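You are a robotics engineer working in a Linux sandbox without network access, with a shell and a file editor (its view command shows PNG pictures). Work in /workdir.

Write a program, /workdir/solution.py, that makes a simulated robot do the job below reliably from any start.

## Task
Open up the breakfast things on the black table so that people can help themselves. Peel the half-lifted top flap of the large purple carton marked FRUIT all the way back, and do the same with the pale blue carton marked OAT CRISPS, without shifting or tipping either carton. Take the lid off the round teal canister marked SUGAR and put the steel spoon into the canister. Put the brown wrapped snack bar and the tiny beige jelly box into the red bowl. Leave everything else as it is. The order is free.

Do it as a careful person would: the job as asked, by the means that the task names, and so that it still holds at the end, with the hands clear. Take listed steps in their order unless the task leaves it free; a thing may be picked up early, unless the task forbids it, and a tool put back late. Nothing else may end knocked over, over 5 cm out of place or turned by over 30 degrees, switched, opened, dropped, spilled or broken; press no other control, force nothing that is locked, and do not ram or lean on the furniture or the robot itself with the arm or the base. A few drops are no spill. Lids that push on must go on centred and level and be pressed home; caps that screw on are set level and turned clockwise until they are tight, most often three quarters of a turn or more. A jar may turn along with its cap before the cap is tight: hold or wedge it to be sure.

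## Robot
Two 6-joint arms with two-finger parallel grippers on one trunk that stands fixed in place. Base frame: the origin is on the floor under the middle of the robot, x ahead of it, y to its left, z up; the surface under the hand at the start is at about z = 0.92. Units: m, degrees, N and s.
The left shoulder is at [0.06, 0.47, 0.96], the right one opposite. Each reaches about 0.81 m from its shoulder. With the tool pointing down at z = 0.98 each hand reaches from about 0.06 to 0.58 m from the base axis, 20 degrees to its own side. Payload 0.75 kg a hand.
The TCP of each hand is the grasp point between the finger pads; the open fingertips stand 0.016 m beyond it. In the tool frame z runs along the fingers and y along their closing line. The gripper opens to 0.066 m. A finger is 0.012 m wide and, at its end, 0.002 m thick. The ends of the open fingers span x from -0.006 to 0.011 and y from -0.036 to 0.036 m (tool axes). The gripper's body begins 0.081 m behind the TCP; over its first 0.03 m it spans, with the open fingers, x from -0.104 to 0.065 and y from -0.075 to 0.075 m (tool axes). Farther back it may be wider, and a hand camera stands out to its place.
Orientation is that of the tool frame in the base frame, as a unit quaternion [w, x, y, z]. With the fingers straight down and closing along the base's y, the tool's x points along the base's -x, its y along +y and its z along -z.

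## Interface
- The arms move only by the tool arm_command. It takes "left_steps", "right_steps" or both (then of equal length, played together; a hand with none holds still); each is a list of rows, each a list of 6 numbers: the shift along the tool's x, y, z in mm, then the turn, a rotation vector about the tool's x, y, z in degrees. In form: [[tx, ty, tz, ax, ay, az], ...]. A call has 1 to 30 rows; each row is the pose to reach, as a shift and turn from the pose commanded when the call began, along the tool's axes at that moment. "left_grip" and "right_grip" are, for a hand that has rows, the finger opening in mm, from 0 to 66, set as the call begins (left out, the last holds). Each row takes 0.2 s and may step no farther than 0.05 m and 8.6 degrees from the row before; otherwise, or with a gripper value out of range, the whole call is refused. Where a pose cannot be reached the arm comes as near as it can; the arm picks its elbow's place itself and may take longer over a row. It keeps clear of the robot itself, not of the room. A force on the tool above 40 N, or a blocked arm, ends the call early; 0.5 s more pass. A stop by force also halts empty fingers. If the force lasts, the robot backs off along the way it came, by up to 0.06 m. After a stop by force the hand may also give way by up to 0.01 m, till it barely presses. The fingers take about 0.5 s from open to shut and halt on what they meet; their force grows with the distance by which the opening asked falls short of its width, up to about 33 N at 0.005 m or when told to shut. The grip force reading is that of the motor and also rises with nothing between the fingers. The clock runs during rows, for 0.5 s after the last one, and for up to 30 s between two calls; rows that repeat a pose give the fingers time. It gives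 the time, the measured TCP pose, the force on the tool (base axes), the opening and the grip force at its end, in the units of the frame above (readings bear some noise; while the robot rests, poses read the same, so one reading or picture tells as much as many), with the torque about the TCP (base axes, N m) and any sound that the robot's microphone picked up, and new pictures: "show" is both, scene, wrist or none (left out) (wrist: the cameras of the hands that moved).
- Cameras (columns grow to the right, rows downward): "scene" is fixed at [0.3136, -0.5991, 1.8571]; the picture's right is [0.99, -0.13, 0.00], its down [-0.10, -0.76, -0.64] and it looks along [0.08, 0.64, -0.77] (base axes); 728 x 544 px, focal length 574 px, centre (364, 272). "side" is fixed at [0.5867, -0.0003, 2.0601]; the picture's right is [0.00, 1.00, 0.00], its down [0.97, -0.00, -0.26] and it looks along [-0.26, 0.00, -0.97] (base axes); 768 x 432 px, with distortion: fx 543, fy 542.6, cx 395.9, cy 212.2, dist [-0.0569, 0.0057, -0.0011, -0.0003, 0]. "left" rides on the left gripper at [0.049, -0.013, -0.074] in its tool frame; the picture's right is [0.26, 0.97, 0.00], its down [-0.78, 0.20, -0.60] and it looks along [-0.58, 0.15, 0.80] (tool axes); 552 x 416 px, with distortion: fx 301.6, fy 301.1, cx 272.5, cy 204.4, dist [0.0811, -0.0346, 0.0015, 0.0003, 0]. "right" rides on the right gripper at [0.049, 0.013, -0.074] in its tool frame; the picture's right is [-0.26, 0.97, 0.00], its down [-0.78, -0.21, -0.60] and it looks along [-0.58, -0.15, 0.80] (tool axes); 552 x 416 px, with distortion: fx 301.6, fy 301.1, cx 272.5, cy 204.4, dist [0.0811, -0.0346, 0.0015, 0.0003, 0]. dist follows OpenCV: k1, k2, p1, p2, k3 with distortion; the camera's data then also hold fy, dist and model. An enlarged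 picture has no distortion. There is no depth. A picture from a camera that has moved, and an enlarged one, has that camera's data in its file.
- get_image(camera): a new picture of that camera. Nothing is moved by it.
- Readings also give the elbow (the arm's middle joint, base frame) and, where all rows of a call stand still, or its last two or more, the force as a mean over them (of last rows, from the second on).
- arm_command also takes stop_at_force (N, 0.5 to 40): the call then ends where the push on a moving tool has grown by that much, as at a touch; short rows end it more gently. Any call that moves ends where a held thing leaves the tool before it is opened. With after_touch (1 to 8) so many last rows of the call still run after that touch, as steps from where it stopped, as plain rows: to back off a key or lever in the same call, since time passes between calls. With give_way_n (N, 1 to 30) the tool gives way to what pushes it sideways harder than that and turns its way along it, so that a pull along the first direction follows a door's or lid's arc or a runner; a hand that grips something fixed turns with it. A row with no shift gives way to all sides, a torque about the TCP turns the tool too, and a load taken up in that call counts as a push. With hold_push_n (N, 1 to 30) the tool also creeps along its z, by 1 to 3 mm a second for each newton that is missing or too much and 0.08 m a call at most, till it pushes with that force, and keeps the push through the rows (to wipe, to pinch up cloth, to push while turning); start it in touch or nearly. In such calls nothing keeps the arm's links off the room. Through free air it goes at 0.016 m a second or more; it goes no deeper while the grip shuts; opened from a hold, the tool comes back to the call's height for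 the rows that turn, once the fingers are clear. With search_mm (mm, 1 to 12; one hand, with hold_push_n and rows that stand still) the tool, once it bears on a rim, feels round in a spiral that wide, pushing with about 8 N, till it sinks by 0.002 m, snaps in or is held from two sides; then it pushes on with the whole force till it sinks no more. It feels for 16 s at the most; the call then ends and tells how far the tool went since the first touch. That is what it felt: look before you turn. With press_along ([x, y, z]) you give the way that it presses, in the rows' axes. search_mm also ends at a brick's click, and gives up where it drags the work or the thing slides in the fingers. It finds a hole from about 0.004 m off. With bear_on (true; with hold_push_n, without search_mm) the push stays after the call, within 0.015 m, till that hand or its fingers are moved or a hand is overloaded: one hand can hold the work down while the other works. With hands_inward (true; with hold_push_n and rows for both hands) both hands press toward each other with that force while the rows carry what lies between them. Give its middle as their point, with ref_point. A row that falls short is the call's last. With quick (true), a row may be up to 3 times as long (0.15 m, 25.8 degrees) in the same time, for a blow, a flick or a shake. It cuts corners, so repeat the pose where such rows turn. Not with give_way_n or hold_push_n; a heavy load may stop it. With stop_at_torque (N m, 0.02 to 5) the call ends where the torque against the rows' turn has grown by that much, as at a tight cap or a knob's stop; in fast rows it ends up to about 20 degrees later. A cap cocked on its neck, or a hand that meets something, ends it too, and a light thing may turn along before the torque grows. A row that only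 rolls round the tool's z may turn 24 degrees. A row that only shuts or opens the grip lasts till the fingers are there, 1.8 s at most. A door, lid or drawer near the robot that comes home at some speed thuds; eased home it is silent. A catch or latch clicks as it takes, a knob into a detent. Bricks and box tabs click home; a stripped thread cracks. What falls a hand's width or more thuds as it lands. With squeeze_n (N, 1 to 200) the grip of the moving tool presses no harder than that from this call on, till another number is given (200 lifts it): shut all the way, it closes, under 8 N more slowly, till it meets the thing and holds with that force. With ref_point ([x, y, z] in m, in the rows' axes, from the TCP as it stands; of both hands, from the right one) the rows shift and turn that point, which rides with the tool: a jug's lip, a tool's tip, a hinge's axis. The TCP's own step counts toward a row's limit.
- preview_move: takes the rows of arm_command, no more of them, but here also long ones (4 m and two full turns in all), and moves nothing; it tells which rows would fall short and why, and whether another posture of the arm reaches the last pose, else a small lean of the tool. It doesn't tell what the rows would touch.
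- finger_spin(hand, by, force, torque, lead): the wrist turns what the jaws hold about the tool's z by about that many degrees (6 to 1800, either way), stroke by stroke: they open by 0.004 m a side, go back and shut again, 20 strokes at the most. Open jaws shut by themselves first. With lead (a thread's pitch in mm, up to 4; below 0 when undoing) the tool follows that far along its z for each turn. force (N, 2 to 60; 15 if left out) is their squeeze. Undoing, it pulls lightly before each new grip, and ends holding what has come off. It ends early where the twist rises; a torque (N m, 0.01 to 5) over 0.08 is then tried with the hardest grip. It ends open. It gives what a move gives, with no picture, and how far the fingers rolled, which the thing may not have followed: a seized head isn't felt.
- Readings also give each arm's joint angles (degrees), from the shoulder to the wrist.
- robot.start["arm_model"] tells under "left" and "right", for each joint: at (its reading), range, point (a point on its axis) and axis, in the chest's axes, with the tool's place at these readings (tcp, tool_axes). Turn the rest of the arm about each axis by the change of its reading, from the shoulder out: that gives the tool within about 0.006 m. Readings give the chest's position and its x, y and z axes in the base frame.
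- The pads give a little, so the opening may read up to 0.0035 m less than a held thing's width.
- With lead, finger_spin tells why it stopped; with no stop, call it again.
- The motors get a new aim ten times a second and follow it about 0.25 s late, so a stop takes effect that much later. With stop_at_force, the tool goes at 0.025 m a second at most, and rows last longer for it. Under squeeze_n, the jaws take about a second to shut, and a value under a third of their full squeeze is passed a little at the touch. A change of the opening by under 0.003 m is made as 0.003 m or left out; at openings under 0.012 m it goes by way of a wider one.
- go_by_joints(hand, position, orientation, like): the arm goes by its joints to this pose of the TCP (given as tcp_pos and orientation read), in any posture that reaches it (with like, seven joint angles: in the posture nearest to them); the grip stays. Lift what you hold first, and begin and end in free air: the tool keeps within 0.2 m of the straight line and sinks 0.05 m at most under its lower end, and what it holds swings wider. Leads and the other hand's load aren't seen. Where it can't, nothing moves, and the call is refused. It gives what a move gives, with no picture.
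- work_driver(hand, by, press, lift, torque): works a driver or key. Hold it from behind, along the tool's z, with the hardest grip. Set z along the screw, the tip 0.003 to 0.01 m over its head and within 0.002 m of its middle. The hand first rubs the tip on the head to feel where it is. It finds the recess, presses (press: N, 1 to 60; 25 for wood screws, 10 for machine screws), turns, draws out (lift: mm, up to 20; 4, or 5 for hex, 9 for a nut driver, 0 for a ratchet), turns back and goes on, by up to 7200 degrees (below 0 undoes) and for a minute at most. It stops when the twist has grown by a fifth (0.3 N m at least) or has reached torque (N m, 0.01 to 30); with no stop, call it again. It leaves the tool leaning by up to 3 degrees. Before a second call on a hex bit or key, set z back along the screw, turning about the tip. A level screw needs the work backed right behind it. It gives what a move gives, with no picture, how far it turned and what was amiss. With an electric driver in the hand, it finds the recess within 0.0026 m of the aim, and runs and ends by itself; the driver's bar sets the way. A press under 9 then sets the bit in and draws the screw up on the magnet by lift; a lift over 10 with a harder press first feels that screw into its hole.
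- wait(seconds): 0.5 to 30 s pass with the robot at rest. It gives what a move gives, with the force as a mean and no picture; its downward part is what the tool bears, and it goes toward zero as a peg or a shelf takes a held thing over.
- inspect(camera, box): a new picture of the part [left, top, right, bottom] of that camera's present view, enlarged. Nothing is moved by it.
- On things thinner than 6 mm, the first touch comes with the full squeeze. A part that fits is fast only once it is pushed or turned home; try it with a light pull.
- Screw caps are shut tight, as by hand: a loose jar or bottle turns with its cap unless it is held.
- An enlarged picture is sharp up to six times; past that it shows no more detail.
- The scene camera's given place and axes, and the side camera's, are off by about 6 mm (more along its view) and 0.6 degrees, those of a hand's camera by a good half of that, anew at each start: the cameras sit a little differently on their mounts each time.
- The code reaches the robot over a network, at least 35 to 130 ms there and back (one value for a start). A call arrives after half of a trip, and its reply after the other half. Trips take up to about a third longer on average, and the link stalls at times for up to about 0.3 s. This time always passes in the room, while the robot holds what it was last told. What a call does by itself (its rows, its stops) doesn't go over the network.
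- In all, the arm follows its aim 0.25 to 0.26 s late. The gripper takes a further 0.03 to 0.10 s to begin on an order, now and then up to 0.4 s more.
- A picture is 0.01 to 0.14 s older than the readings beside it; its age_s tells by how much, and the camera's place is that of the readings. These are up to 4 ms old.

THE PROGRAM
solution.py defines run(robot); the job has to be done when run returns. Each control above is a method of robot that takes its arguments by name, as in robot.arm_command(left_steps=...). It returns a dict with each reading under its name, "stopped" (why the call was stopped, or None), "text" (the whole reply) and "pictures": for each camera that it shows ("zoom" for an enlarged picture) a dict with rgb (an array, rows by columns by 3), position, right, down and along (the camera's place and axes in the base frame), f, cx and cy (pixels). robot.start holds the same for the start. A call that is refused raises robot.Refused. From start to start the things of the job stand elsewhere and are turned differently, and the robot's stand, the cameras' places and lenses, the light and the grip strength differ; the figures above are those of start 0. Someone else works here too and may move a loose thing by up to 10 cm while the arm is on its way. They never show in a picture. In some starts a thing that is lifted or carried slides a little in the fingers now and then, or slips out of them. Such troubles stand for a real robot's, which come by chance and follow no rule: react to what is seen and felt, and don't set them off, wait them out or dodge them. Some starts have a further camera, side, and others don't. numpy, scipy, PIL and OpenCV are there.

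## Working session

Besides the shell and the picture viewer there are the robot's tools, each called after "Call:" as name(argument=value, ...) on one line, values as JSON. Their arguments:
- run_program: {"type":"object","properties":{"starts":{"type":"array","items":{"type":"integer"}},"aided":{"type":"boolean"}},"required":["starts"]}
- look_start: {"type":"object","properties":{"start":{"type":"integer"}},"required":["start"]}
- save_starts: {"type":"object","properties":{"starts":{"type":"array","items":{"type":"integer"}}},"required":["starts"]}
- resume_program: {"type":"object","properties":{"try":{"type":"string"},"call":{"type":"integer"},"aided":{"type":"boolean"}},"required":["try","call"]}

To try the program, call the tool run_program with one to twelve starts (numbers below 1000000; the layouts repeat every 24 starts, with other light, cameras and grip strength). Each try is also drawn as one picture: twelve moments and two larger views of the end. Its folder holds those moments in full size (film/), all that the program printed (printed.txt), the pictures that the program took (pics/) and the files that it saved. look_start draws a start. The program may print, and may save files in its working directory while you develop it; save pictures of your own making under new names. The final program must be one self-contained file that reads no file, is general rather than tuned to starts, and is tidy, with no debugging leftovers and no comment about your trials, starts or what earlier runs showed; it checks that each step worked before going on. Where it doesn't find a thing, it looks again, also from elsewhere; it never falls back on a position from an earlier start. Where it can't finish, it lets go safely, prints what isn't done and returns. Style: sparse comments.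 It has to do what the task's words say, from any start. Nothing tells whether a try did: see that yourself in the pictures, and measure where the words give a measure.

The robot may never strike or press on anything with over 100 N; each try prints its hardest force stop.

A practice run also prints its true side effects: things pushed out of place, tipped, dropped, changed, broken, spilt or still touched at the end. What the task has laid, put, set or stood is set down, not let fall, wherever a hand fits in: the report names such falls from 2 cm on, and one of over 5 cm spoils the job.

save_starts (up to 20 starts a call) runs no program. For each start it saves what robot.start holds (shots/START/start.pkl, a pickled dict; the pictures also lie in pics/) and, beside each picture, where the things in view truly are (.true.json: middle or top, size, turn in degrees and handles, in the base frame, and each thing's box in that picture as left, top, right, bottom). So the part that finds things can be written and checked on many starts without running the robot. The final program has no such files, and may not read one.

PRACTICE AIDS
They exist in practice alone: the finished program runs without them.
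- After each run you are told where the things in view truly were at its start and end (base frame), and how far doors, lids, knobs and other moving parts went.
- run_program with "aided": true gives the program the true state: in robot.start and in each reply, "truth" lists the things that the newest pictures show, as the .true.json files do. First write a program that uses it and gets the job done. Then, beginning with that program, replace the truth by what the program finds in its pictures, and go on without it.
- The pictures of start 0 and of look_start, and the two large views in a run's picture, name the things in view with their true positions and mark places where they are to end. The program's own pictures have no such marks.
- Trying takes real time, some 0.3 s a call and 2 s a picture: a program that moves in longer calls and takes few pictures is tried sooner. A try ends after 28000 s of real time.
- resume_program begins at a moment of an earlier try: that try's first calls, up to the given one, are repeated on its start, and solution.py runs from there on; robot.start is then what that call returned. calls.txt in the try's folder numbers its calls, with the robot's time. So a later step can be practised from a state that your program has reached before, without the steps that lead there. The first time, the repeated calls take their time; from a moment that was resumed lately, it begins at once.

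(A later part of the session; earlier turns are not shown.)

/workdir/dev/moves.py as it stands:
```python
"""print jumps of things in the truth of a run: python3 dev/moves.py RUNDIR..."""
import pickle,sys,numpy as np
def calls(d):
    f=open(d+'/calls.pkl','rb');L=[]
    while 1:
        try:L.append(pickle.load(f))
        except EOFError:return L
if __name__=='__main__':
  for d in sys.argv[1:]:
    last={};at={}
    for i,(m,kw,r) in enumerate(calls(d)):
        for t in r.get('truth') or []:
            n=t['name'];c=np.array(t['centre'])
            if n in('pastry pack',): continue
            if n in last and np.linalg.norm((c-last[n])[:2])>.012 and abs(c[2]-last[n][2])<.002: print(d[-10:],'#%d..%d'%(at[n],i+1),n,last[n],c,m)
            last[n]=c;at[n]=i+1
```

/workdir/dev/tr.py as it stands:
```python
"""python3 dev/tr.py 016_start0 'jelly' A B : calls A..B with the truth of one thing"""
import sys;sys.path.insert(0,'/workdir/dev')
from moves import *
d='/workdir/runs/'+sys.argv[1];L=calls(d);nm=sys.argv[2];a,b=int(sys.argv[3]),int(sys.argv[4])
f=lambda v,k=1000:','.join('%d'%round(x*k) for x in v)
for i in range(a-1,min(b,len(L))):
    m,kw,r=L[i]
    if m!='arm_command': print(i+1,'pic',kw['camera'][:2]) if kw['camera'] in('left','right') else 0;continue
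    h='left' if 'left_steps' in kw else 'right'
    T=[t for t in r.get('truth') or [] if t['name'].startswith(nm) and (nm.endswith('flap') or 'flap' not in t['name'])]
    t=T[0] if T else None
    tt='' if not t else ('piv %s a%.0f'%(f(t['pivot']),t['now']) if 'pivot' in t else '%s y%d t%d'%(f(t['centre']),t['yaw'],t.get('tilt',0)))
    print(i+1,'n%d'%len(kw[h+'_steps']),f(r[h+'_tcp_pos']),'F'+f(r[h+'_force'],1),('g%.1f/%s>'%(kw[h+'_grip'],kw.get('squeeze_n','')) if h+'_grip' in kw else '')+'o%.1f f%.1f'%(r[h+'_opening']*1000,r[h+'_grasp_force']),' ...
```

```bash
cd /workdir && grep -E "study" runs/017_start5/dev.txt | cut -c1-170 | grep -v "'bowl', 'canister'"; python3 dev/tr.py 017_start5 jelly 70 112
```

```text
  study20 ['bar'] found ['bar'] :: bar -1,4/-0 cpu0.2
  study26 ['bar'] found ['bar'] :: bar -1,4/0 cpu0.2
  study42 ['bowl'] found ['bowl'] :: bowl -3,2/0 cpu0.2
  study48 ['bowl'] found ['bowl'] :: bowl -3,3/0 cpu0.2
  study61 ['bar', 'bowl'] found ['bowl', 'bar'] :: bowl -4,3/0 | bar -1,4/4 cpu0.4
  study66 ['jelly'] found ['jelly'] :: jelly -2,3/0 cpu0.2
  study73 ['jelly'] found ['jelly'] :: jelly -1,3/0 cpu0.2
  study99 ['bowl'] found ['bowl'] :: bowl -4,3/0 cpu0.2
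  study105 ['bowl'] found ['bowl'] :: bowl -3,4/0 cpu0.2
  study118 ['jelly', 'bowl'] found ['bowl', 'jelly'] :: bowl -4,4/0 | jelly 2,1/-63 cpu0.6
  study123 ['oat'] found ['oat'] :: oat -2,2/-0 fl38(40) piv[0.574, -0.201, 1.118] cpu0.2
  study131 ['oat'] found ['oat'] :: oat -2,2/-0 fl38(40) piv[0.574, -0.201, 1.118] cpu0.2
  study166 ['oat'] found ['oat'] :: oat -3,2/-0 fl164(159) piv[0.575, -0.201, 1.118] cpu0.2
  study169 ['oat'] found ['oat'] :: oat -3,2/-0 fl164(159) piv[0.575, -0.201, 1.118] cpu0.2
  study177 ['oat'] found ['oat'] :: oat -3,2/-0 fl164(159) piv[0.575, -0.201, 1.118] cpu0.2
  study213 ['oat'] found ['oat'] :: oat -3,2/-0 fl173(170) piv[0.575, -0.201, 1.118] cpu0.2
  study221 ['fruit'] found ['fruit'] :: fruit -2,0/-0 fl38(40) piv[0.577, 0.049, 1.111] cpu0.2
  study229 ['fruit'] found ['fruit'] :: fruit -4,1/-0 fl38(40) piv[0.577, 0.049, 1.111] cpu0.2
  study266 ['fruit'] found ['fruit'] :: fruit -12,1/-1 fl161(148) piv[0.587, 0.049, 1.111] cpu0.2
  study269 ['fruit'] found ['fruit'] :: fruit -10,0/-1 fl162(148) piv[0.587, 0.049, 1.111] cpu0.2
  study277 ['fruit'] found ['fruit'] :: fruit -8,1/-2 fl162(148) piv[0.587, 0.049, 1.111] cpu0.2
  study312 ['fruit'] found ['fruit'] :: fruit -6,2/-3 fl166(154) piv[0.587, 0.049, 1.111] cpu0.2
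  study317 ['canister'] found ['canister'] :: canister -1,1/0 cpu0.2
  study323 ['canister'] found ['canister'] :: canister -1,1/0 cpu0.2
  study354 ['lid', ''] found ['lid'] :: lid 1,0/0 cpu0.3
  study359 ['spoon'] found ['spoon'] :: spoon 1,1/1 cpu0.3
  study362 ['spoon'] found ['spoon'] :: spoon 2,0/0 cpu0.2
  study368 ['spoon'] found ['spoon'] :: spoon 3,0/0 cpu0.2
  study387 ['canister'] found [] :: canister -1,2/0 cpu0.1
  study390 ['canister'] found [] :: canister -1,2/0 cpu0.1
  study393 ['canister'] found [] :: canister -1,2/0 cpu0.1
  study396 ['canister'] found [] :: canister -1,2/0 cpu0.1
  study399 ['canister'] found [] :: canister -1,2/0 cpu0.1
  study402 ['canister'] found [] :: canister -1,2/0 cpu0.1
  study421 ['bowl', 'fruit', 'oat', 'lid'] found ['bowl', 'fruit', 'oat', 'lid'] :: bowl 2,3/0 | fruit -2,2/-4 fl166(154) piv[0.587, 0.049, 1.111] | oat -3,2/-0 fl173(170
  study427 ['canister', ''] found ['canister'] :: canister -1,2/0 cpu0.2
  study431 ['canister'] found ['canister'] :: canister 0,2/0 cpu0.2
70 n3 385,-402,1014 F1,-1,7 o65.9 f0.1 | 388,-404,945 y47 t0 
71 n3 386,-403,1004 F2,1,6 o65.9 f0.0 | 388,-404,945 y47 t0 
72 pic ri
74 n2 387,-402,1001 F-5,0,1 g57.0/>o56.7 f0.0 | 388,-404,945 y47 t0 
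75 n2 386,-404,998 F2,1,6 o56.7 f0.0 | 388,-404,945 y47 t0 
76 n3 387,-404,994 F3,0,7 o56.7 f0.3 | 388,-404,945 y47 t0 
77 n3 388,-403,989 F2,-1,7 o56.7 f0.1 | 388,-404,945 y47 t0 
78 n3 386,-403,985 F2,-1,7 o56.7 f0.1 | 388,-404,945 y47 t0 
79 n3 387,-402,981 F2,1,6 o56.7 f0.0 | 388,-404,945 y47 t0 
80 n3 387,-402,978 F2,1,8 o56.7 f0.1 | 388,-404,945 y47 t0 
81 n4 387,-403,973 F2,0,7 o56.7 f0.0 | 388,-404,945 y47 t0 
82 n4 388,-404,967 F2,-1,6 o56.7 f0.0 | 388,-404,945 y47 t0 
83 n5 388,-404,966 F2,0,7 g28.0/200>o28.1 f0.8 | 389,-405,945 y47 t0 
84 n5 388,-404,966 F2,0,5 g31.5/200>o31.1 f0.1 | 389,-405,945 y47 t0 
85 n5 388,-404,966 F1,0,2 g26.5/200>o26.7 f1.6 | 389,-405,945 y47 t0 STOP
86 n5 388,-404,966 F-1,0,1 g26.5/200>o26.7 f1.6 | 389,-405,945 y47 t0 
87 n5 388,-403,966 F0,-1,1 g30.0/200>o29.7 f0.0 | 389,-405,945 y47 t0 
88 n5 388,-403,966 F0,1,1 g25.4/200>o25.9 f0.1 | 389,-405,945 y47 t0 STOP
89 n5 388,-404,966 F0,0,2 g25.4/200>o25.9 f0.5 | 389,-405,945 y47 t0 
90 n5 388,-403,966 F0,0,1 g22.3/200>o22.7 f0.4 | 390,-405,945 y47 t0 STOP
91 n5 388,-403,966 F1,0,1 g22.3/200>o22.7 f0.9 | 389,-404,945 y47 t0 
92 n5 388,-403,965 F-1,1,0 g25.8/200>o25.7 f0.0 | 389,-404,945 y47 t0 
93 n5 388,-403,965 F-1,1,2 g20.9/200>o20.5 f2.3 | 390,-405,945 y47 t0 STOP
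94 n5 388,-403,965 F0,0,1 g20.9/200>o20.5 f2.8 | 390,-405,945 y47 t0 
95 n5 389,-403,988 F0,1,-11 o20.5 f2.3 | 391,-404,968 y47 t1 
96 n5 388,-404,1039 F0,2,-9 o20.5 f2.5 | 389,-405,1018 y47 t0 
97 n11 374,-172,1050 F-12,-12,-10 o20.5 f2.5 | 380,-178,1028 y43 t0 
98 pic ri
100 n2 376,-170,1053 F-12,-12,-9 o20.5 f2.5 | 381,-177,1031 y43 t0 
101 n4 376,-170,1042 F3,4,6 o20.5 f2.8 | 381,-176,1020 y43 t1 
102 n3 375,-170,1032 F3,4,6 o20.5 f2.4 | 380,-176,1010 y43 t1 
103 n3 376,-170,1022 F4,3,6 o20.5 f2.5 | 381,-177,1001 y43 t0 
104 pic ri
106 n3 376,-169,1019 F2,2,6 o20.5 f2.3 | 381,-176,998 y43 t0 
107 n3 376,-169,1016 F2,3,7 o20.5 f2.9 | 381,-176,994 y43 t0 
108 n4 376,-169,1011 F2,2,6 o20.5 f2.8 | 381,-176,989 y43 t0 
109 n3 376,-169,1006 F3,2,6 o20.5 f2.7 | 381,-176,984 y43 t0 
110 n3 377,-168,999 F4,4,5 o20.5 f2.8 | 382,-174,977 y43 t0 
111 n3 376,-170,996 F5,4,5 o20.5 f2.9 | 381,-176,974 y43 t1 
112 n3 376,-169,995 F4,3,6 o20.5 f2.4 | 381,-176,974 y43 t0 
```

```bash
cd /workdir && python3 - <<'E'
import sys;sys.path.insert(0,'dev')
from moves import *
import glob
for d in sorted(glob.glob('runs/017_start*')):
    out=[];L=calls(d)
    for i,(m,kw,r) in enumerate(L):
        if m=='arm_command' and 'right_grip' in kw and kw['right_grip']<65.9:
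            out.append('%d:%.1f/%s>%.1f,%.1f%s'%(i+1,kw['right_grip'],kw.get('squeeze_n',''),r['right_opening']*1000,r['right_grasp_force'],'S' if r['stopped'] else ''))
    print(d[-11:],' '.join(out[:24]), 'full',max(r.get('left_grasp_force',0) for m,kw,r in L))
L=calls('runs/017_start5')
for i in (82,84,94): print([t for t in L[i][2]['truth'] if 'jelly' in t['name']],L[i][2]['time_s']-L[i-1][2]['time_s'],L[i][2]['stopped'])
L=calls('runs/015_start2')
for i in range(30,54):
    m,kw,r=L[i]
    if m=='arm_command': print(i+1,kw.get('right_grip'),kw.get('squeeze_n'),len(kw['right_steps']),'%.1f'%r['time_s'],r['right_opening'],r['right_grasp_force'],r['stopped'])
E
cat runs/015_start2/printed.txt | head -20; grep -l "jelly" runs/01*/*.txt | head -0
```

```text
017_start10 28:62.0/>62.0,0.0 37:0.0/14>32.9,12.2 57:48.9/200>48.7,0.1 85:53.0/200>53.0,1.2 86:56.5/200>56.1,0.0 87:51.7/200>50.8,0.6S 88:51.7/200>50.8,0.4 89:48.6/200>48.7,1.6S 90:48.6/200>48.7,1.4 91:52.1/200>52.1,0.7 92:47.4/200>46.5,3.5S 93:47.4/200>46.5,3.5 115:62.5/200>62.6,0.1 full 23.5
/017_start3 27:62.0/>61.9,0.1 36:0.0/14>32.8,12.5 56:48.8/200>48.7,0.1 74:57.0/>56.7,0.0 82:28.0/200>28.1,1.6 83:31.5/200>31.1,0.1 84:26.9/200>25.8,2.2 85:30.4/200>30.9,0.0 86:26.1/200>26.5,1.7 87:29.6/200>29.4,0.2 88:25.1/200>25.0,3.5S 89:25.1/200>25.0,3.1 104:41.0/200>40.9,0.0 full 33.4
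/017_start5 27:62.0/>62.1,0.0 36:0.0/14>32.9,12.0 56:48.7/200>48.9,0.1 74:57.0/>56.7,0.0 83:28.0/200>28.1,0.8 84:31.5/200>31.1,0.1 85:26.5/200>26.7,1.6S 86:26.5/200>26.7,1.6 87:30.0/200>29.7,0.0 88:25.4/200>25.9,0.1S 89:25.4/200>25.9,0.5 90:22.3/200>22.7,0.4S 91:22.3/200>22.7,0.9 92:25.8/200>25.7,0.0 93:20.9/200>20.5,2.3S 94:20.9/200>20.5,2.8 113:36.5/200>36.5,0.1 full 28.7
/017_start6 28:62.0/>61.9,0.0 37:0.0/14>32.8,12.7 57:48.8/200>48.7,0.1 74:57.0/>56.8,0.2 83:28.0/200>28.0,0.6 84:31.5/200>31.9,0.0 85:26.4/200>26.3,1.9S 86:26.4/200>26.3,1.5 87:29.9/200>29.4,0.2 88:25.2/200>23.8,5.5S 89:25.2/200>23.8,5.4 108:39.8/200>39.8,0.1 full 33.5
[{'name': 'jelly box', 'centre': [0.389, -0.405, 0.945], 'size': [0.054, 0.029, 0.05], 'yaw': 47.0, 'tilt': 0, 'foot_top_z': [0.92, 0.97]}] 1.7999999999999972 None
[{'name': 'jelly box', 'centre': [0.389, -0.405, 0.945], 'size': [0.054, 0.029, 0.05], 'yaw': 47.0, 'tilt': 0, 'foot_top_z': [0.92, 0.97]}] 1.7999999999999972 stopped in row 4 (right hand): the held thing left the tool; the commanded pose is now the measured one
[{'name': 'jelly box', 'centre': [0.391, -0.404, 0.968], 'size': [0.054, 0.029, 0.05], 'yaw': 47.0, 'tilt': 1, 'foot_top_z': [0.942, 0.993]}] 1.6000000000000085 None
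32 None None 4 46.5 0.0235 4.3 None
33 None None 4 47.9 0.0235 4.2 None
34 None None 4 49.2 0.0235 4.6 None
35 None None 4 50.6 0.0235 4.5 None
37 None None 3 51.8 0.0235 4.7 None
38 0.0 4 5 53.4 0.0235 4.3 None
39 0.0 5 5 54.9 0.0235 4.1 None
40 0.0 6 5 56.5 0.0235 4.9 None
41 0.0 7 5 58.0 0.0227 5.8 None
42 0.0 8 5 59.6 0.0227 6.6 None
43 0.0 10 5 61.1 0.0218 8.0 None
44 0.0 12 5 62.7 0.0196 10.2 None
45 0.0 14 5 64.2 0.0182 11.4 None
46 0.0 16 5 65.8 0.0165 13.7 None
47 0.0 19 5 67.3 0.0165 13.9 None
48 66.0 200 5 69.3 0.0661 0.0 None
49 None None 4 70.7 0.0661 0.0 None
50 66.0 None 10 73.4 0.0661 0.1 None
51 66.0 None 3 74.5 0.0661 0.1 None
54 62.0 None 2 76.0 0.0619 0.1 None
```

```bash
cd /workdir; wc -l src/*; cat src/a_head.py src/b_things.py
```

```text
  100 src/a_head.py
  113 src/b_things.py
  162 src/c_view.py
  101 src/d_find.py
   52 src/e_kinematics.py
  306 src/f_arm.py
  217 src/g_world.py
  193 src/h_plan.py
  345 src/i_job.py
 1589 total
"""Open two cartons and the sugar canister, put the spoon in it, fill the red bowl."""
from copy import copy
from dataclasses import dataclass, replace
from itertools import product

import cv2
import numpy as np
from scipy import ndimage
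from scipy.spatial.transform import Rotation

DEG = np.pi / 180
UP = np.array([0, 0, 1.0])
TABLE = 0.92
WORK_AREA = np.array([[0.24, -0.56], [0.78, 0.52]])


# ---------------------------------------------------------------- geometry

def rot(axis, angle):
    c, s = np.cos(angle), np.sin(angle)
    i, j = (axis + 1) % 3, (axis + 2) % 3
    m = np.eye(3)
    m[i, i], m[i, j], m[j, i], m[j, j] = c, -s, s, c
    return m


def turn(vector):
    return Rotation.from_rotvec(vector).as_matrix()


def turn_vector(matrix):
    return Rotation.from_matrix(matrix).as_rotvec()


def norm(v):
    return np.linalg.norm(v, axis=-1)


def wrap(angle, period=2 * np.pi):
    return (angle + period / 2) % period - period / 2


def lathe(profile, n=32):
    a = np.linspace(0, 2 * np.pi, n, endpoint=False)
    return np.vstack([np.c_[r * np.cos(a), r * np.sin(a), np.full(n, z)] for r, z in profile])


def block(dx, dy, dz):
    return np.array(list(product((-dx / 2, dx / 2), (-dy / 2, dy / 2), (0, dz))))


def line_gap(points, corners):
    """Distance from each point to a line through these corners."""
    start, along = corners[:-1], np.diff(corners, axis=0)
    offset = points[:, None] - start
    share = np.clip((offset * along).sum(2) / (along ** 2).sum(1), 0, 1)
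    return norm(offset - share[..., None] * along).min(1)


def in_work_area(pos, margin=0.0):
    return ((pos[..., :2] > WORK_AREA[0] - margin) & (pos[..., :2] < WORK_AREA[1] + margin)).all(-1)


def table_grid(cell, margin):
    (x0, y0), (x1, y1) = WORK_AREA + [[-margin], [margin]]
    y, x = np.meshgrid(np.arange(y0, y1, cell), np.arange(x0, x1, cell))
    return np.stack([x, y, np.full_like(x, TABLE)], -1)


def climb(score, start, steps, levels=5):
    """Pattern search for a maximum."""
    x, steps = np.array(start, float), np.diag(steps)
    best = score(x)
    for _ in range(levels):
        for _ in range(20):
            before = best
            for step in (*steps, *-steps):
                value = score(x + step)
                if value > best:
                    x, best = x + step, value
            if best == before:
                break
        steps = steps / 2
    return x, best


def cheapest(options, extra):
    """Of (cost, item) pairs the item, or None, for which cost + extra(item) is least, and that sum."""
    best, total = None, np.inf
    for cost, item in sorted(options, key=lambda option: option[0]):
        if cost >= total:
            break
        cost += extra(item)
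        if cost < total:
            best, total = item, cost
    return best, total


def squeeze_cost(gap, least, plenty=0.025):
    return np.inf if gap < least else max(0, plenty - gap) * 30


# ---------------------------------------------------------------- the things

CARTONS = ('fruit', 'oat')
SIZES = {'fruit': (0.053, 0.235, 0.191), 'oat': (0.049, 0.186, 0.198), 'bar': (0.125, 0.034, 0.021),
         'jelly': (0.054, 0.029, 0.050), 'spoon': (0.189, 0.039, 0.018)}
FLAP_AJAR, FLAP_OPEN, FLAP_TAB = 40 * DEG, 170 * DEG, 0.012
# Round things as radius against height; the spoon as height and half width along its length.
PROFILES = {'canister': np.array([(0, 0), (0.053, 0), (0.053, 0.135)]),
            'lid': np.array([(0.0555, 0), (0.0555, 0.015), (0.048, 0.0205), (0.025, 0.025), (0, 0.0265)]),
            'bowl': np.array([(0, 0), (0.03, 0), (0.041, 0.005), (0.057, 0.02), (0.067, 0.04), (0.073, 0.047), (0.073, 0.05)])}
KNOB = np.array([(0.005, 0.032), (0.0105, 0.037), (0.0105, 0.041), (0.008, 0.044)])
LID_SEAT = 0.121
SPOON = np.array([(-0.094, 0.002, 0.0055), (-0.07, 0.003, 0.0055), (-0.026, 0.008, 0.004), (0.025, 0.016, 0.0025)])
SHAPES = {name: lathe(profile) for name, profile in PROFILES.items()}
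SHAPES.update(
    knob=lathe(KNOB, 16), rim=lathe(PROFILES['canister'][-1:]),
    belly=lathe(PROFILES['bowl'][:-2]), lip=lathe(PROFILES['bowl'][-2:]),
    scoop=lathe([(1, 0.012), (0.5, 0.002)], 16) * [0.031, 0.0195, 1] + [0.0635, 0, 0],
    stem=np.array([(x, side * half, z) for x, z, half in SPOON for side in (-1, 1)]),
    bar=np.vstack([block(0.084, 0.024, 0.021), block(0.09, 0.034, 0.011) + UP * 0.005, block(0.125, 0.03, 0) + UP * 0.0105]))
COLOUR = {'bowl': 'red', 'canister': 'teal', 'fruit': 'purple', 'oat': 'pale blue', 'lid': 'teal',
          'bar': 'brown', 'jelly': 'beige', 'spoon': 'steel'}


@dataclass
class Thing:
    """A thing with the middle of its foot at pos. A carton's flap is hinged along its +x side."""
    name: str
    pos: np.ndarray
    yaw: float = 0.0
    size: tuple = ()
    flap: float = FLAP_AJAR
    covered: bool = True
    with_spoon: bool = False
    inside: str = ''
    quality: float = 0.0
    seen: float = 0.0

    def world(self, points):
        return np.asarray(points) @ rot(2, self.yaw).T + self.pos

    def local(self, points):
        return (points - self.pos) @ rot(2, self.yaw)

    def shifted(self, change):
        x, y, yaw, flap = change
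        return replace(self, pos=self.pos + [x, y, 0], yaw=self.yaw + yaw, flap=self.flap + flap)

    def near(self, other):
        return norm(self.pos - other.pos) < 0.012 and abs(wrap(self.yaw - other.yaw)) < 10 * DEG and self.size == other.size

    def flap_section(self):
        """Hinge, free edge and edge of the tuck tab, as x and z."""
        width, _, height = self.size
        c, s = np.cos(self.flap), np.sin(self.flap)
        return np.cumsum([(width / 2, height), (-width * c, width * s), (-FLAP_TAB * s, -FLAP_TAB * c)], axis=0)

    def shells(self):
        """Convex pieces that together give the thing's outline."""
        if self.name in CARTONS:
            flap = [(x, side * self.size[1] / 2, z) for x, z in self.flap_section() for side in (-1, 1)]
            return [block(*self.size), np.array(flap)]
        if self.name == 'jelly':
            return [block(*self.size)]
        if self.name == 'canister' and self.covered:
            return [SHAPES['canister'], SHAPES['lid'] + UP * LID_SEAT]
        pieces = {'bowl': ('belly', 'lip'), 'spoon': ('scoop', 'stem')}
        return [SHAPES[piece] for piece in pieces.get(self.name, [self.name])]

    def details(self, eye):
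        """Outlines that show inside the thing's own from this point of its frame."""
        if self.name in CARTONS and eye[0] < -0.06:
            return [block(*self.size)[:4]]
        if self.name == 'canister':
            return [SHAPES['knob'] + UP * LID_SEAT if self.covered else SHAPES['rim']]
        return [SHAPES['knob']] * (self.name == 'lid')

    def outline(self):
        return self.world(np.vstack(self.shells()))

    def patches(self):
        """Convex patches of colour as (points, colour, weight); a weight of -1 cuts a hole."""
        colour = COLOUR[self.name]
        if self.name == 'spoon':
            return [(self.world(shell), colour, weight) for shell, weight in zip(self.shells(), (1, 2))]
        if self.name in CARTONS and self.flap > 2 * FLAP_AJAR:
            body = self.world(block(*self.size))
            return [(body, colour, 1), (body[1::2], colour, -1)]
        patches = [(self.outline(), colour, 1)]
        if self.name == 'canister' and not self.covered:
            patches.append((self.world(SHAPES['rim']), colour, -1))
        if self.name == 'lid':
            patches.append((self.world(SHAPES['knob']), 'brown', 3))
        return patches

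    def gap(self, points):
        """Distance from each point to the thing."""
        x, y, z = self.local(points).T
        if self.name in PROFILES:
            section = np.c_[np.hypot(x, y), z]
            gap = line_gap(section, PROFILES[self.name]) - 0.002
            if self.with_spoon:
                gap = np.minimum(gap, line_gap(section, np.array([(0, 0.17), (0.06, 0.17), (0.04, 0.135)])) - 0.02)
            if self.name == 'canister' and self.covered:
                gap = np.minimum(gap, replace(self, name='lid', pos=self.pos + UP * LID_SEAT).gap(points))
            return np.minimum(gap, norm(section - [0, 0.036]) - 0.011) if self.name == 'lid' else gap
        beyond = np.c_[abs(x), abs(y), z] - np.multiply(self.size, [0.5, 0.5, 1])
        gap = norm(np.maximum(beyond, 0)) + np.minimum(beyond.max(1), 0)
        if self.name in CARTONS:
            gap = np.minimum(gap, np.hypot(line_gap(np.c_[x, z], self.flap_section()), np.maximum(beyond[:, 1], 0)))
        return gap
```

```bash
cd /workdir; cat src/i_job.py
```

```text
# ---------------------------------------------------------------- the job

# Poses of the left hand to look from, as x, y, z, azimuth, pitch and roll; the right hand mirrors them.
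SURVEY = [(0.21, 0.28, 1.22, -35, 80, 0), (0.32, 0.41, 1.24, -35, 70, 60), (0.36, 0.36, 1.23, 10, 75, 100)]
SEARCH = [(0.33, 0.17, 1.24, -45, 65, 0), (0.5, 0.33, 1.24, -15, 60, 0), (0.48, 0.42, 1.24, -5, 62, 80)]
HANDS = {'bar': 'right', 'jelly': 'right', 'oat': 'right', 'fruit': 'left', 'lid': 'left', 'spoon': 'left'}
GOALS = {'bar': ('bowl', 'jelly'), 'jelly': ('bowl', 'bar'), 'lid': ('table',), 'spoon': ('canister',)}
TASKS = {'bar': 'snack bar into the bowl', 'jelly': 'jelly box into the bowl', 'oat': 'flap of the oat carton',
         'fruit': 'flap of the fruit carton', 'lid': 'lid off the canister', 'spoon': 'spoon into the canister'}
ROUNDS, TRIES = 3, 6


class Job:
    def __init__(self, robot):
        self.robot, self.world = robot, World(robot)
        self.things, self.arms = self.world.things, self.world.arms
        self.arm, self.held, self.clutter = self.arms['right'], None, None
        self.unsure, self.spoon_in = set(), False
        self.pushes = dict.fromkeys(CARTONS, 0)

    def done(self, name):
        thing = self.things.get(name)
        if name == 'spoon':
            return self.spoon_in
        if name in self.unsure or self.held or self.mark(name) != name:
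            return False
        if name == 'lid':
            return thing is None or not thing.inside
        if name in CARTONS:
            return thing is not None and thing.flap > FLAP_OPEN - (4 if self.pushes[name] < 2 else 8) * DEG
        return thing is not None and thing.inside == 'bowl'

    def mark(self, name):
        """The thing to watch for a step: the lid counts as part of the canister until it has been lifted."""
        return 'canister' if name == 'lid' and self.things.get('canister', self.world.models['canister']).covered else name

    def park(self, arm):
        if norm(arm.read - arm.home) > 0.2:
            arm.travel(arm.home + arm.error[:6], grip=WIDE)

    def use(self, arm):
        if arm is not self.arm:
            self.park(self.arm)
        self.arm = arm

    # Looking

    def study(self, views, names):
        found = self.world.study(views, names)
        self.unsure -= set(found)
        return found

    def snaps(self, *cameras):
        return [self.world.snap(name) for name in (*cameras, *self.world.fixed)]

    def tour(self, poses):
        """Views of the table from the fixed cameras and from both hands."""
        self.park(self.arm)
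        views = self.snaps()
        for arm in self.arms.values():
            self.use(arm)
            for x, y, z, azimuth, pitch, roll in poses:
                axes = pointing(azimuth * arm.side * DEG, pitch * DEG, roll * arm.side * DEG)
                arm.travel(arm.solve(np.array([x, y * arm.side, z]), axes), grip=WIDE)
                views.append(self.world.snap(arm.name))
        return views

    def survey(self):
        views = self.tour(SURVEY)
        for arm in self.arms.values():
            arm.find_lens([view for view in views if view.camera is arm])
        names = set(COLOUR) - {'lid'}
        missing = names - set(self.study(views, names))
        if missing:
            self.study(self.tour(SEARCH), missing)
        self.clutter = self.world.clutter(views, 0.066)

    def glance(self):
        """Let the fixed cameras tell whether anything has been moved."""
        before = {name: thing for name, thing in self.things.items() if not thing.inside and name not in self.unsure}
        self.world.study(self.snaps(), before)
        moved = {name for name, thing in before.items() if not thing.near(self.things[name])}
        self.unsure |= {name for name, thing in self.things.items() if moved & {name, thing.inside}}

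    def look(self, name):
        """Make sure that a thing is still where it was."""
        before = self.things[name]
        views = [self.world.snap(self.arm.name), self.world.snap('scene')]
        if not self.study(views, [name]):
            self.unsure.add(name)
            raise Setback(f'the {name} is not in view')
        if not before.near(self.things[name]):
            for other in [each for each in self.things.values() if each.inside == name]:
                self.world.put(replace(other, pos=other.pos + self.things[name].pos - before.pos), 0.005)
            raise Setback(f'the {name} has moved')

    def face(self, thing, axes=None):
        """Bring the hand's camera to where it sees the whole thing, if possible with these tool axes."""
        arm, points = self.arm, thing.outline()
        choices = [(abs(pitch - 75) / 200 + abs(roll) / 1000, pointing(arm.bearing(thing.pos), pitch * DEG, roll * DEG))
                   for pitch in (35, 50, 65, 80) for roll in range(-150, 151, 50)]
        if axes is not None:
            choices = [(norm(turn_vector(each @ axes.T)) / 5, each) for each in [axes] + [each for _, each in choices]]
        arm.travel(arm.vantage(points[::len(points) // 30 + 1], choices, (thing.name, thing.inside)), grip=WIDE)

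    def find(self, name):
        """Look again for a thing whose place is in doubt: from close by, then from all around."""
        if name in self.things and name not in self.unsure:
            return
        last = self.things.get(name, self.world.models[name])
        if in_work_area(last.pos, 0.05):
            if norm(last.pos - self.arm.shoulder) > 0.72:
                self.use(min(self.arms.values(), key=lambda arm: norm(last.pos - arm.shoulder)))
            self.face(self.things.get(last.inside, last))
            if name in self.study(self.snaps(self.arm.name), [name, last.inside]):
                return
        if name not in (*LANDMARKS, *CARTONS):
            self.world.lose(last)
        if not any(self.study(self.tour(poses), [name]) for poses in (SURVEY, SEARCH)):
            self.unsure.discard(name)
            raise Impasse(f'the {name} was not found')

    def check_spoon(self):
        """Look into the canister for a spoon that was last held near it."""
        if 'spoon' not in self.things and norm(self.world.models['spoon'].pos - self.things['canister'].pos) < 0.16:
            self.things['canister'].with_spoon = True
            self.face(replace(self.world.models['lid'], name='canister', covered=False, pos=self.things['canister'].pos + UP * 0.03))
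            views = self.snaps(self.arm.name)
            self.spoon_in = bool(self.study(views, ['canister'])) and self.world.streak(views[0]) > 0.02
            self.things['canister'].with_spoon = self.spoon_in

    def verify(self, name):
        """Settle all doubts about the things of a step and about those that may be in its way."""
        for vessel in set(GOALS.get(name, ())[:1]) - {'table'}:
            self.find(vessel)
        if name == 'spoon':
            self.check_spoon()
        if not self.done(name):
            self.find(self.mark(name))
        for other in sorted(self.unsure & set(self.things)):
            self.find(other)

    # The flaps

    def open_flap(self, name, style):
        arm = self.arm
        arm.travel(arm.solve(*flap_poses(arm, self.things[name], style)[0]), grip=WIDE)
        self.look(name)
        arm.glide(*flap_poses(arm, self.things[name], style)[:2], 0.012)
        self.look(name)
        carton = self.things[name]
        poses = flap_poses(arm, carton, style)
        arm.settle(poses[1], 0.003)
        self.world.pushed.add(name)
        self.unsure.add(name)
        for start, end in zip(poses[1:-2], poses[2:-1]):
            arm.glide(start, end, 0.0055)
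        for _ in range(9):
            pos, axes = arm.pose
            x, _, z = carton.local(pos + axes @ flap_tip(arm)) - np.multiply(carton.size, [0.5, 0, 1])
            left = z - x * np.tan(np.pi - FLAP_OPEN) - 0.001 + 0.0015 * min(self.pushes[name], 2)
            if left < 0.0007:
                break
            arm.nod(min(left, 0.0035))
        self.pushes[name] += 1
        self.things[name] = replace(carton, flap=FLAP_OPEN)
        arm.nod(-0.022)
        arm.line(arm.pose[0] + UP * 0.02 - axes[:, 2] * 0.03)
        arm.travel(arm.solve(*poses[0]))
        self.look(name)

    # Taking and putting

    def target(self, name):
        if self.mark(name) == name:
            return self.things[name]
        return replace(self.world.models[name], pos=self.things['canister'].pos + UP * LID_SEAT, inside='canister')

    def rests(self, arm, thing):
        if thing.name == 'lid':
            return rests_on_table(spots_for_lid(arm, *self.clutter))
        if thing.name == 'spoon':
            return rests_in_canister(self.things['canister'])
        other = self.things.get(GOALS[thing.name][1])
        return rests_in_bowl(thing, self.things['bowl'], other if other and other.inside else None)

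    def pick(self, name, hold):
        arm, mark = self.arm, self.mark(name)
        if name == 'spoon':
            self.face(self.things[name], hold.poses(self.things[name])[0][1])
            self.look(mark)
        arm.travel(arm.solve(*hold.poses(self.target(name))[0]), grip=WIDE)
        self.look(mark)
        hover, grasp = hold.poses(self.target(name))
        arm.line(*hover)
        arm.glide(hover, poses_between(hover, grasp, 2)[1], 0.012)
        self.look(mark)
        thing = self.target(name)
        hover, grasp = hold.poses(thing)
        half = poses_between(hover, grasp, 2)[1]
        arm.line(*half, grip=hold.opening)
        if arm.glide(half, grasp, 0.005, 0.005) > 0.008:
            raise Setback(f'something is in the way to the {name}')
        if name in ('lid', 'spoon'):
            arm.sink(grasp[0][2] - 0.0005)
        hold = replace(hold, point=hold.point + UP * (arm.pose[0] - grasp[0]))
        self.held = thing, hold
        if name == 'jelly':
            arm.pinch(hold.width - 0.001, min(thing.size) - 0.012, 3.8)
        else:
            arm.grip(0, 14 if name == 'bar' else 200)
        if not self.holding():
            raise Setback(f'the fingers missed the {name}')
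        arm.load = hold.load(thing)
        self.world.lose(thing)
        if name == 'lid':
            self.things['canister'].covered = False
        arm.line(arm.pose[0] + UP * 0.022, stride=0.008)
        arm.line(*hover, stride=0.015)

    def holding(self):
        return self.arm.squeeze > 1.2 and self.arm.opening > (0.0008 if self.held[0].name == 'spoon' else 0.012)

    def let_go(self, wider):
        self.unsure.add(self.mark(self.held[0].name))
        self.arm.load, self.held = None, None
        self.arm.grip(self.arm.opening + wider)

    def place(self, thing, hold):
        arm, name, goal = self.arm, thing.name, GOALS[thing.name][0]
        way, _ = best_rest(arm, thing, hold, self.rests(arm, thing), GOALS[name])
        if way is None:
            raise Impasse(f'there is no way to put the {name} down')
        above, rest = way
        low = poses_between(above, rest, int(norm(above[0] - rest[0]) / 0.024))[-2]
        vessel = self.things.get(goal)

        def updated(pose):
            return pose if vessel is None else (pose[0] + self.things[goal].pos - vessel.pos, pose[1])

        arm.travel(arm.solve(*above))
        if vessel:
            self.look(goal)
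        arm.line(*updated(above))
        if arm.glide(updated(above), updated(low), 0.012, 0.009):
            raise Setback(f'something is in the way of the {name}')
        if vessel:
            self.look(goal)
        arm.glide(updated(low), updated(rest), 0.0045, 0.005)
        if not self.holding():
            raise Setback(f'the {name} has slipped')
        if name == 'spoon':
            self.world.lose(replace(thing, pos=vessel.pos))
        else:
            self.world.put(replace(hold.left(thing, *updated(rest)), inside=goal if vessel else ''))
        self.let_go(0.016 if goal == 'bowl' else 0.028)
        arm.line(*backed_off(*arm.pose), stride=0.012)

    def put_back(self):
        """Set down what is held: where it was taken, or else straight below."""
        arm, (thing, hold) = self.arm, self.held
        hover, grasp = hold.poses(thing)
        if self.safely(arm.travel, arm.solve(*hover)):
            grasp = np.r_[arm.pose[0][:2], grasp[0][2] - thing.pos[2] + TABLE], arm.pose[1]
        self.safely(arm.glide, arm.pose, grasp, 0.006, 0.005)
        self.world.lose(hold.left(thing, *arm.pose))
        self.let_go(0.028)
        arm.withdraw()

    def recover(self):
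        """After a setback: open the fingers if they have nothing to carry, and get clear."""
        arm = self.arm
        if self.held and (arm.load is None or not self.holding()):
            thing, hold = self.held
            if arm.load is not None:
                self.world.lose(hold.left(thing, *arm.pose))
            self.let_go(hold.opening - arm.opening)
        arm.withdraw()

    # The steps

    def plan(self, name):
        """Choose the arm for a step, the usual one if it can do it, and return its way of doing it."""
        for arm in sorted(self.arms.values(), key=lambda arm: arm.name != HANDS[name]):
            if name in CARTONS:
                plan = flap_style(arm, self.things[name])
            else:
                plan = best_hold(arm, self.target(name), self.rests(arm, self.target(name)), GOALS[name])
            if plan:
                self.use(arm)
                return plan
        raise Impasse(f'neither arm can get at the {name}')

    def step(self, name):
        if not self.held:
            self.verify(name)
            if self.done(name):
                return
            (self.open_flap if name in CARTONS else self.pick)(name, self.plan(name))
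        if self.held:
            self.place(*self.held)
        self.verify(name)

    def safely(self, action, *arguments):
        """Do something; returns the trouble that ended it, if any."""
        try:
            action(*arguments)
        except (Setback, self.robot.Refused) as trouble:
            print(f'Setback: {trouble}')
            return trouble

    def attempt(self, name):
        self.safely(self.use, self.arms[HANDS[name]])
        self.glance()
        for _ in range(TRIES):
            trouble = self.safely(self.step, name)
            if trouble:
                self.safely(self.recover)
            if self.done(name) or isinstance(trouble, Impasse):
                break
        if self.held:
            self.safely(self.put_back)

    def insist(self, action, *arguments):
        for _ in range(3):
            if not self.safely(action, *arguments):
                return True
            self.safely(self.recover)
        return False

    def run(self):
        if self.insist(self.survey):
            for name in list(HANDS) * ROUNDS:
                if not self.done(name) and (name != 'spoon' or self.done('lid')):
                    self.attempt(name)
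        for self.arm in self.arms.values():
            self.insist(self.park, self.arm)
        left = [task for name, task in TASKS.items() if not self.done(name)]
        print(f'Not done: {", ".join(left)}.' if left else 'All done.')


def run(robot):
    Job(robot).run()
```

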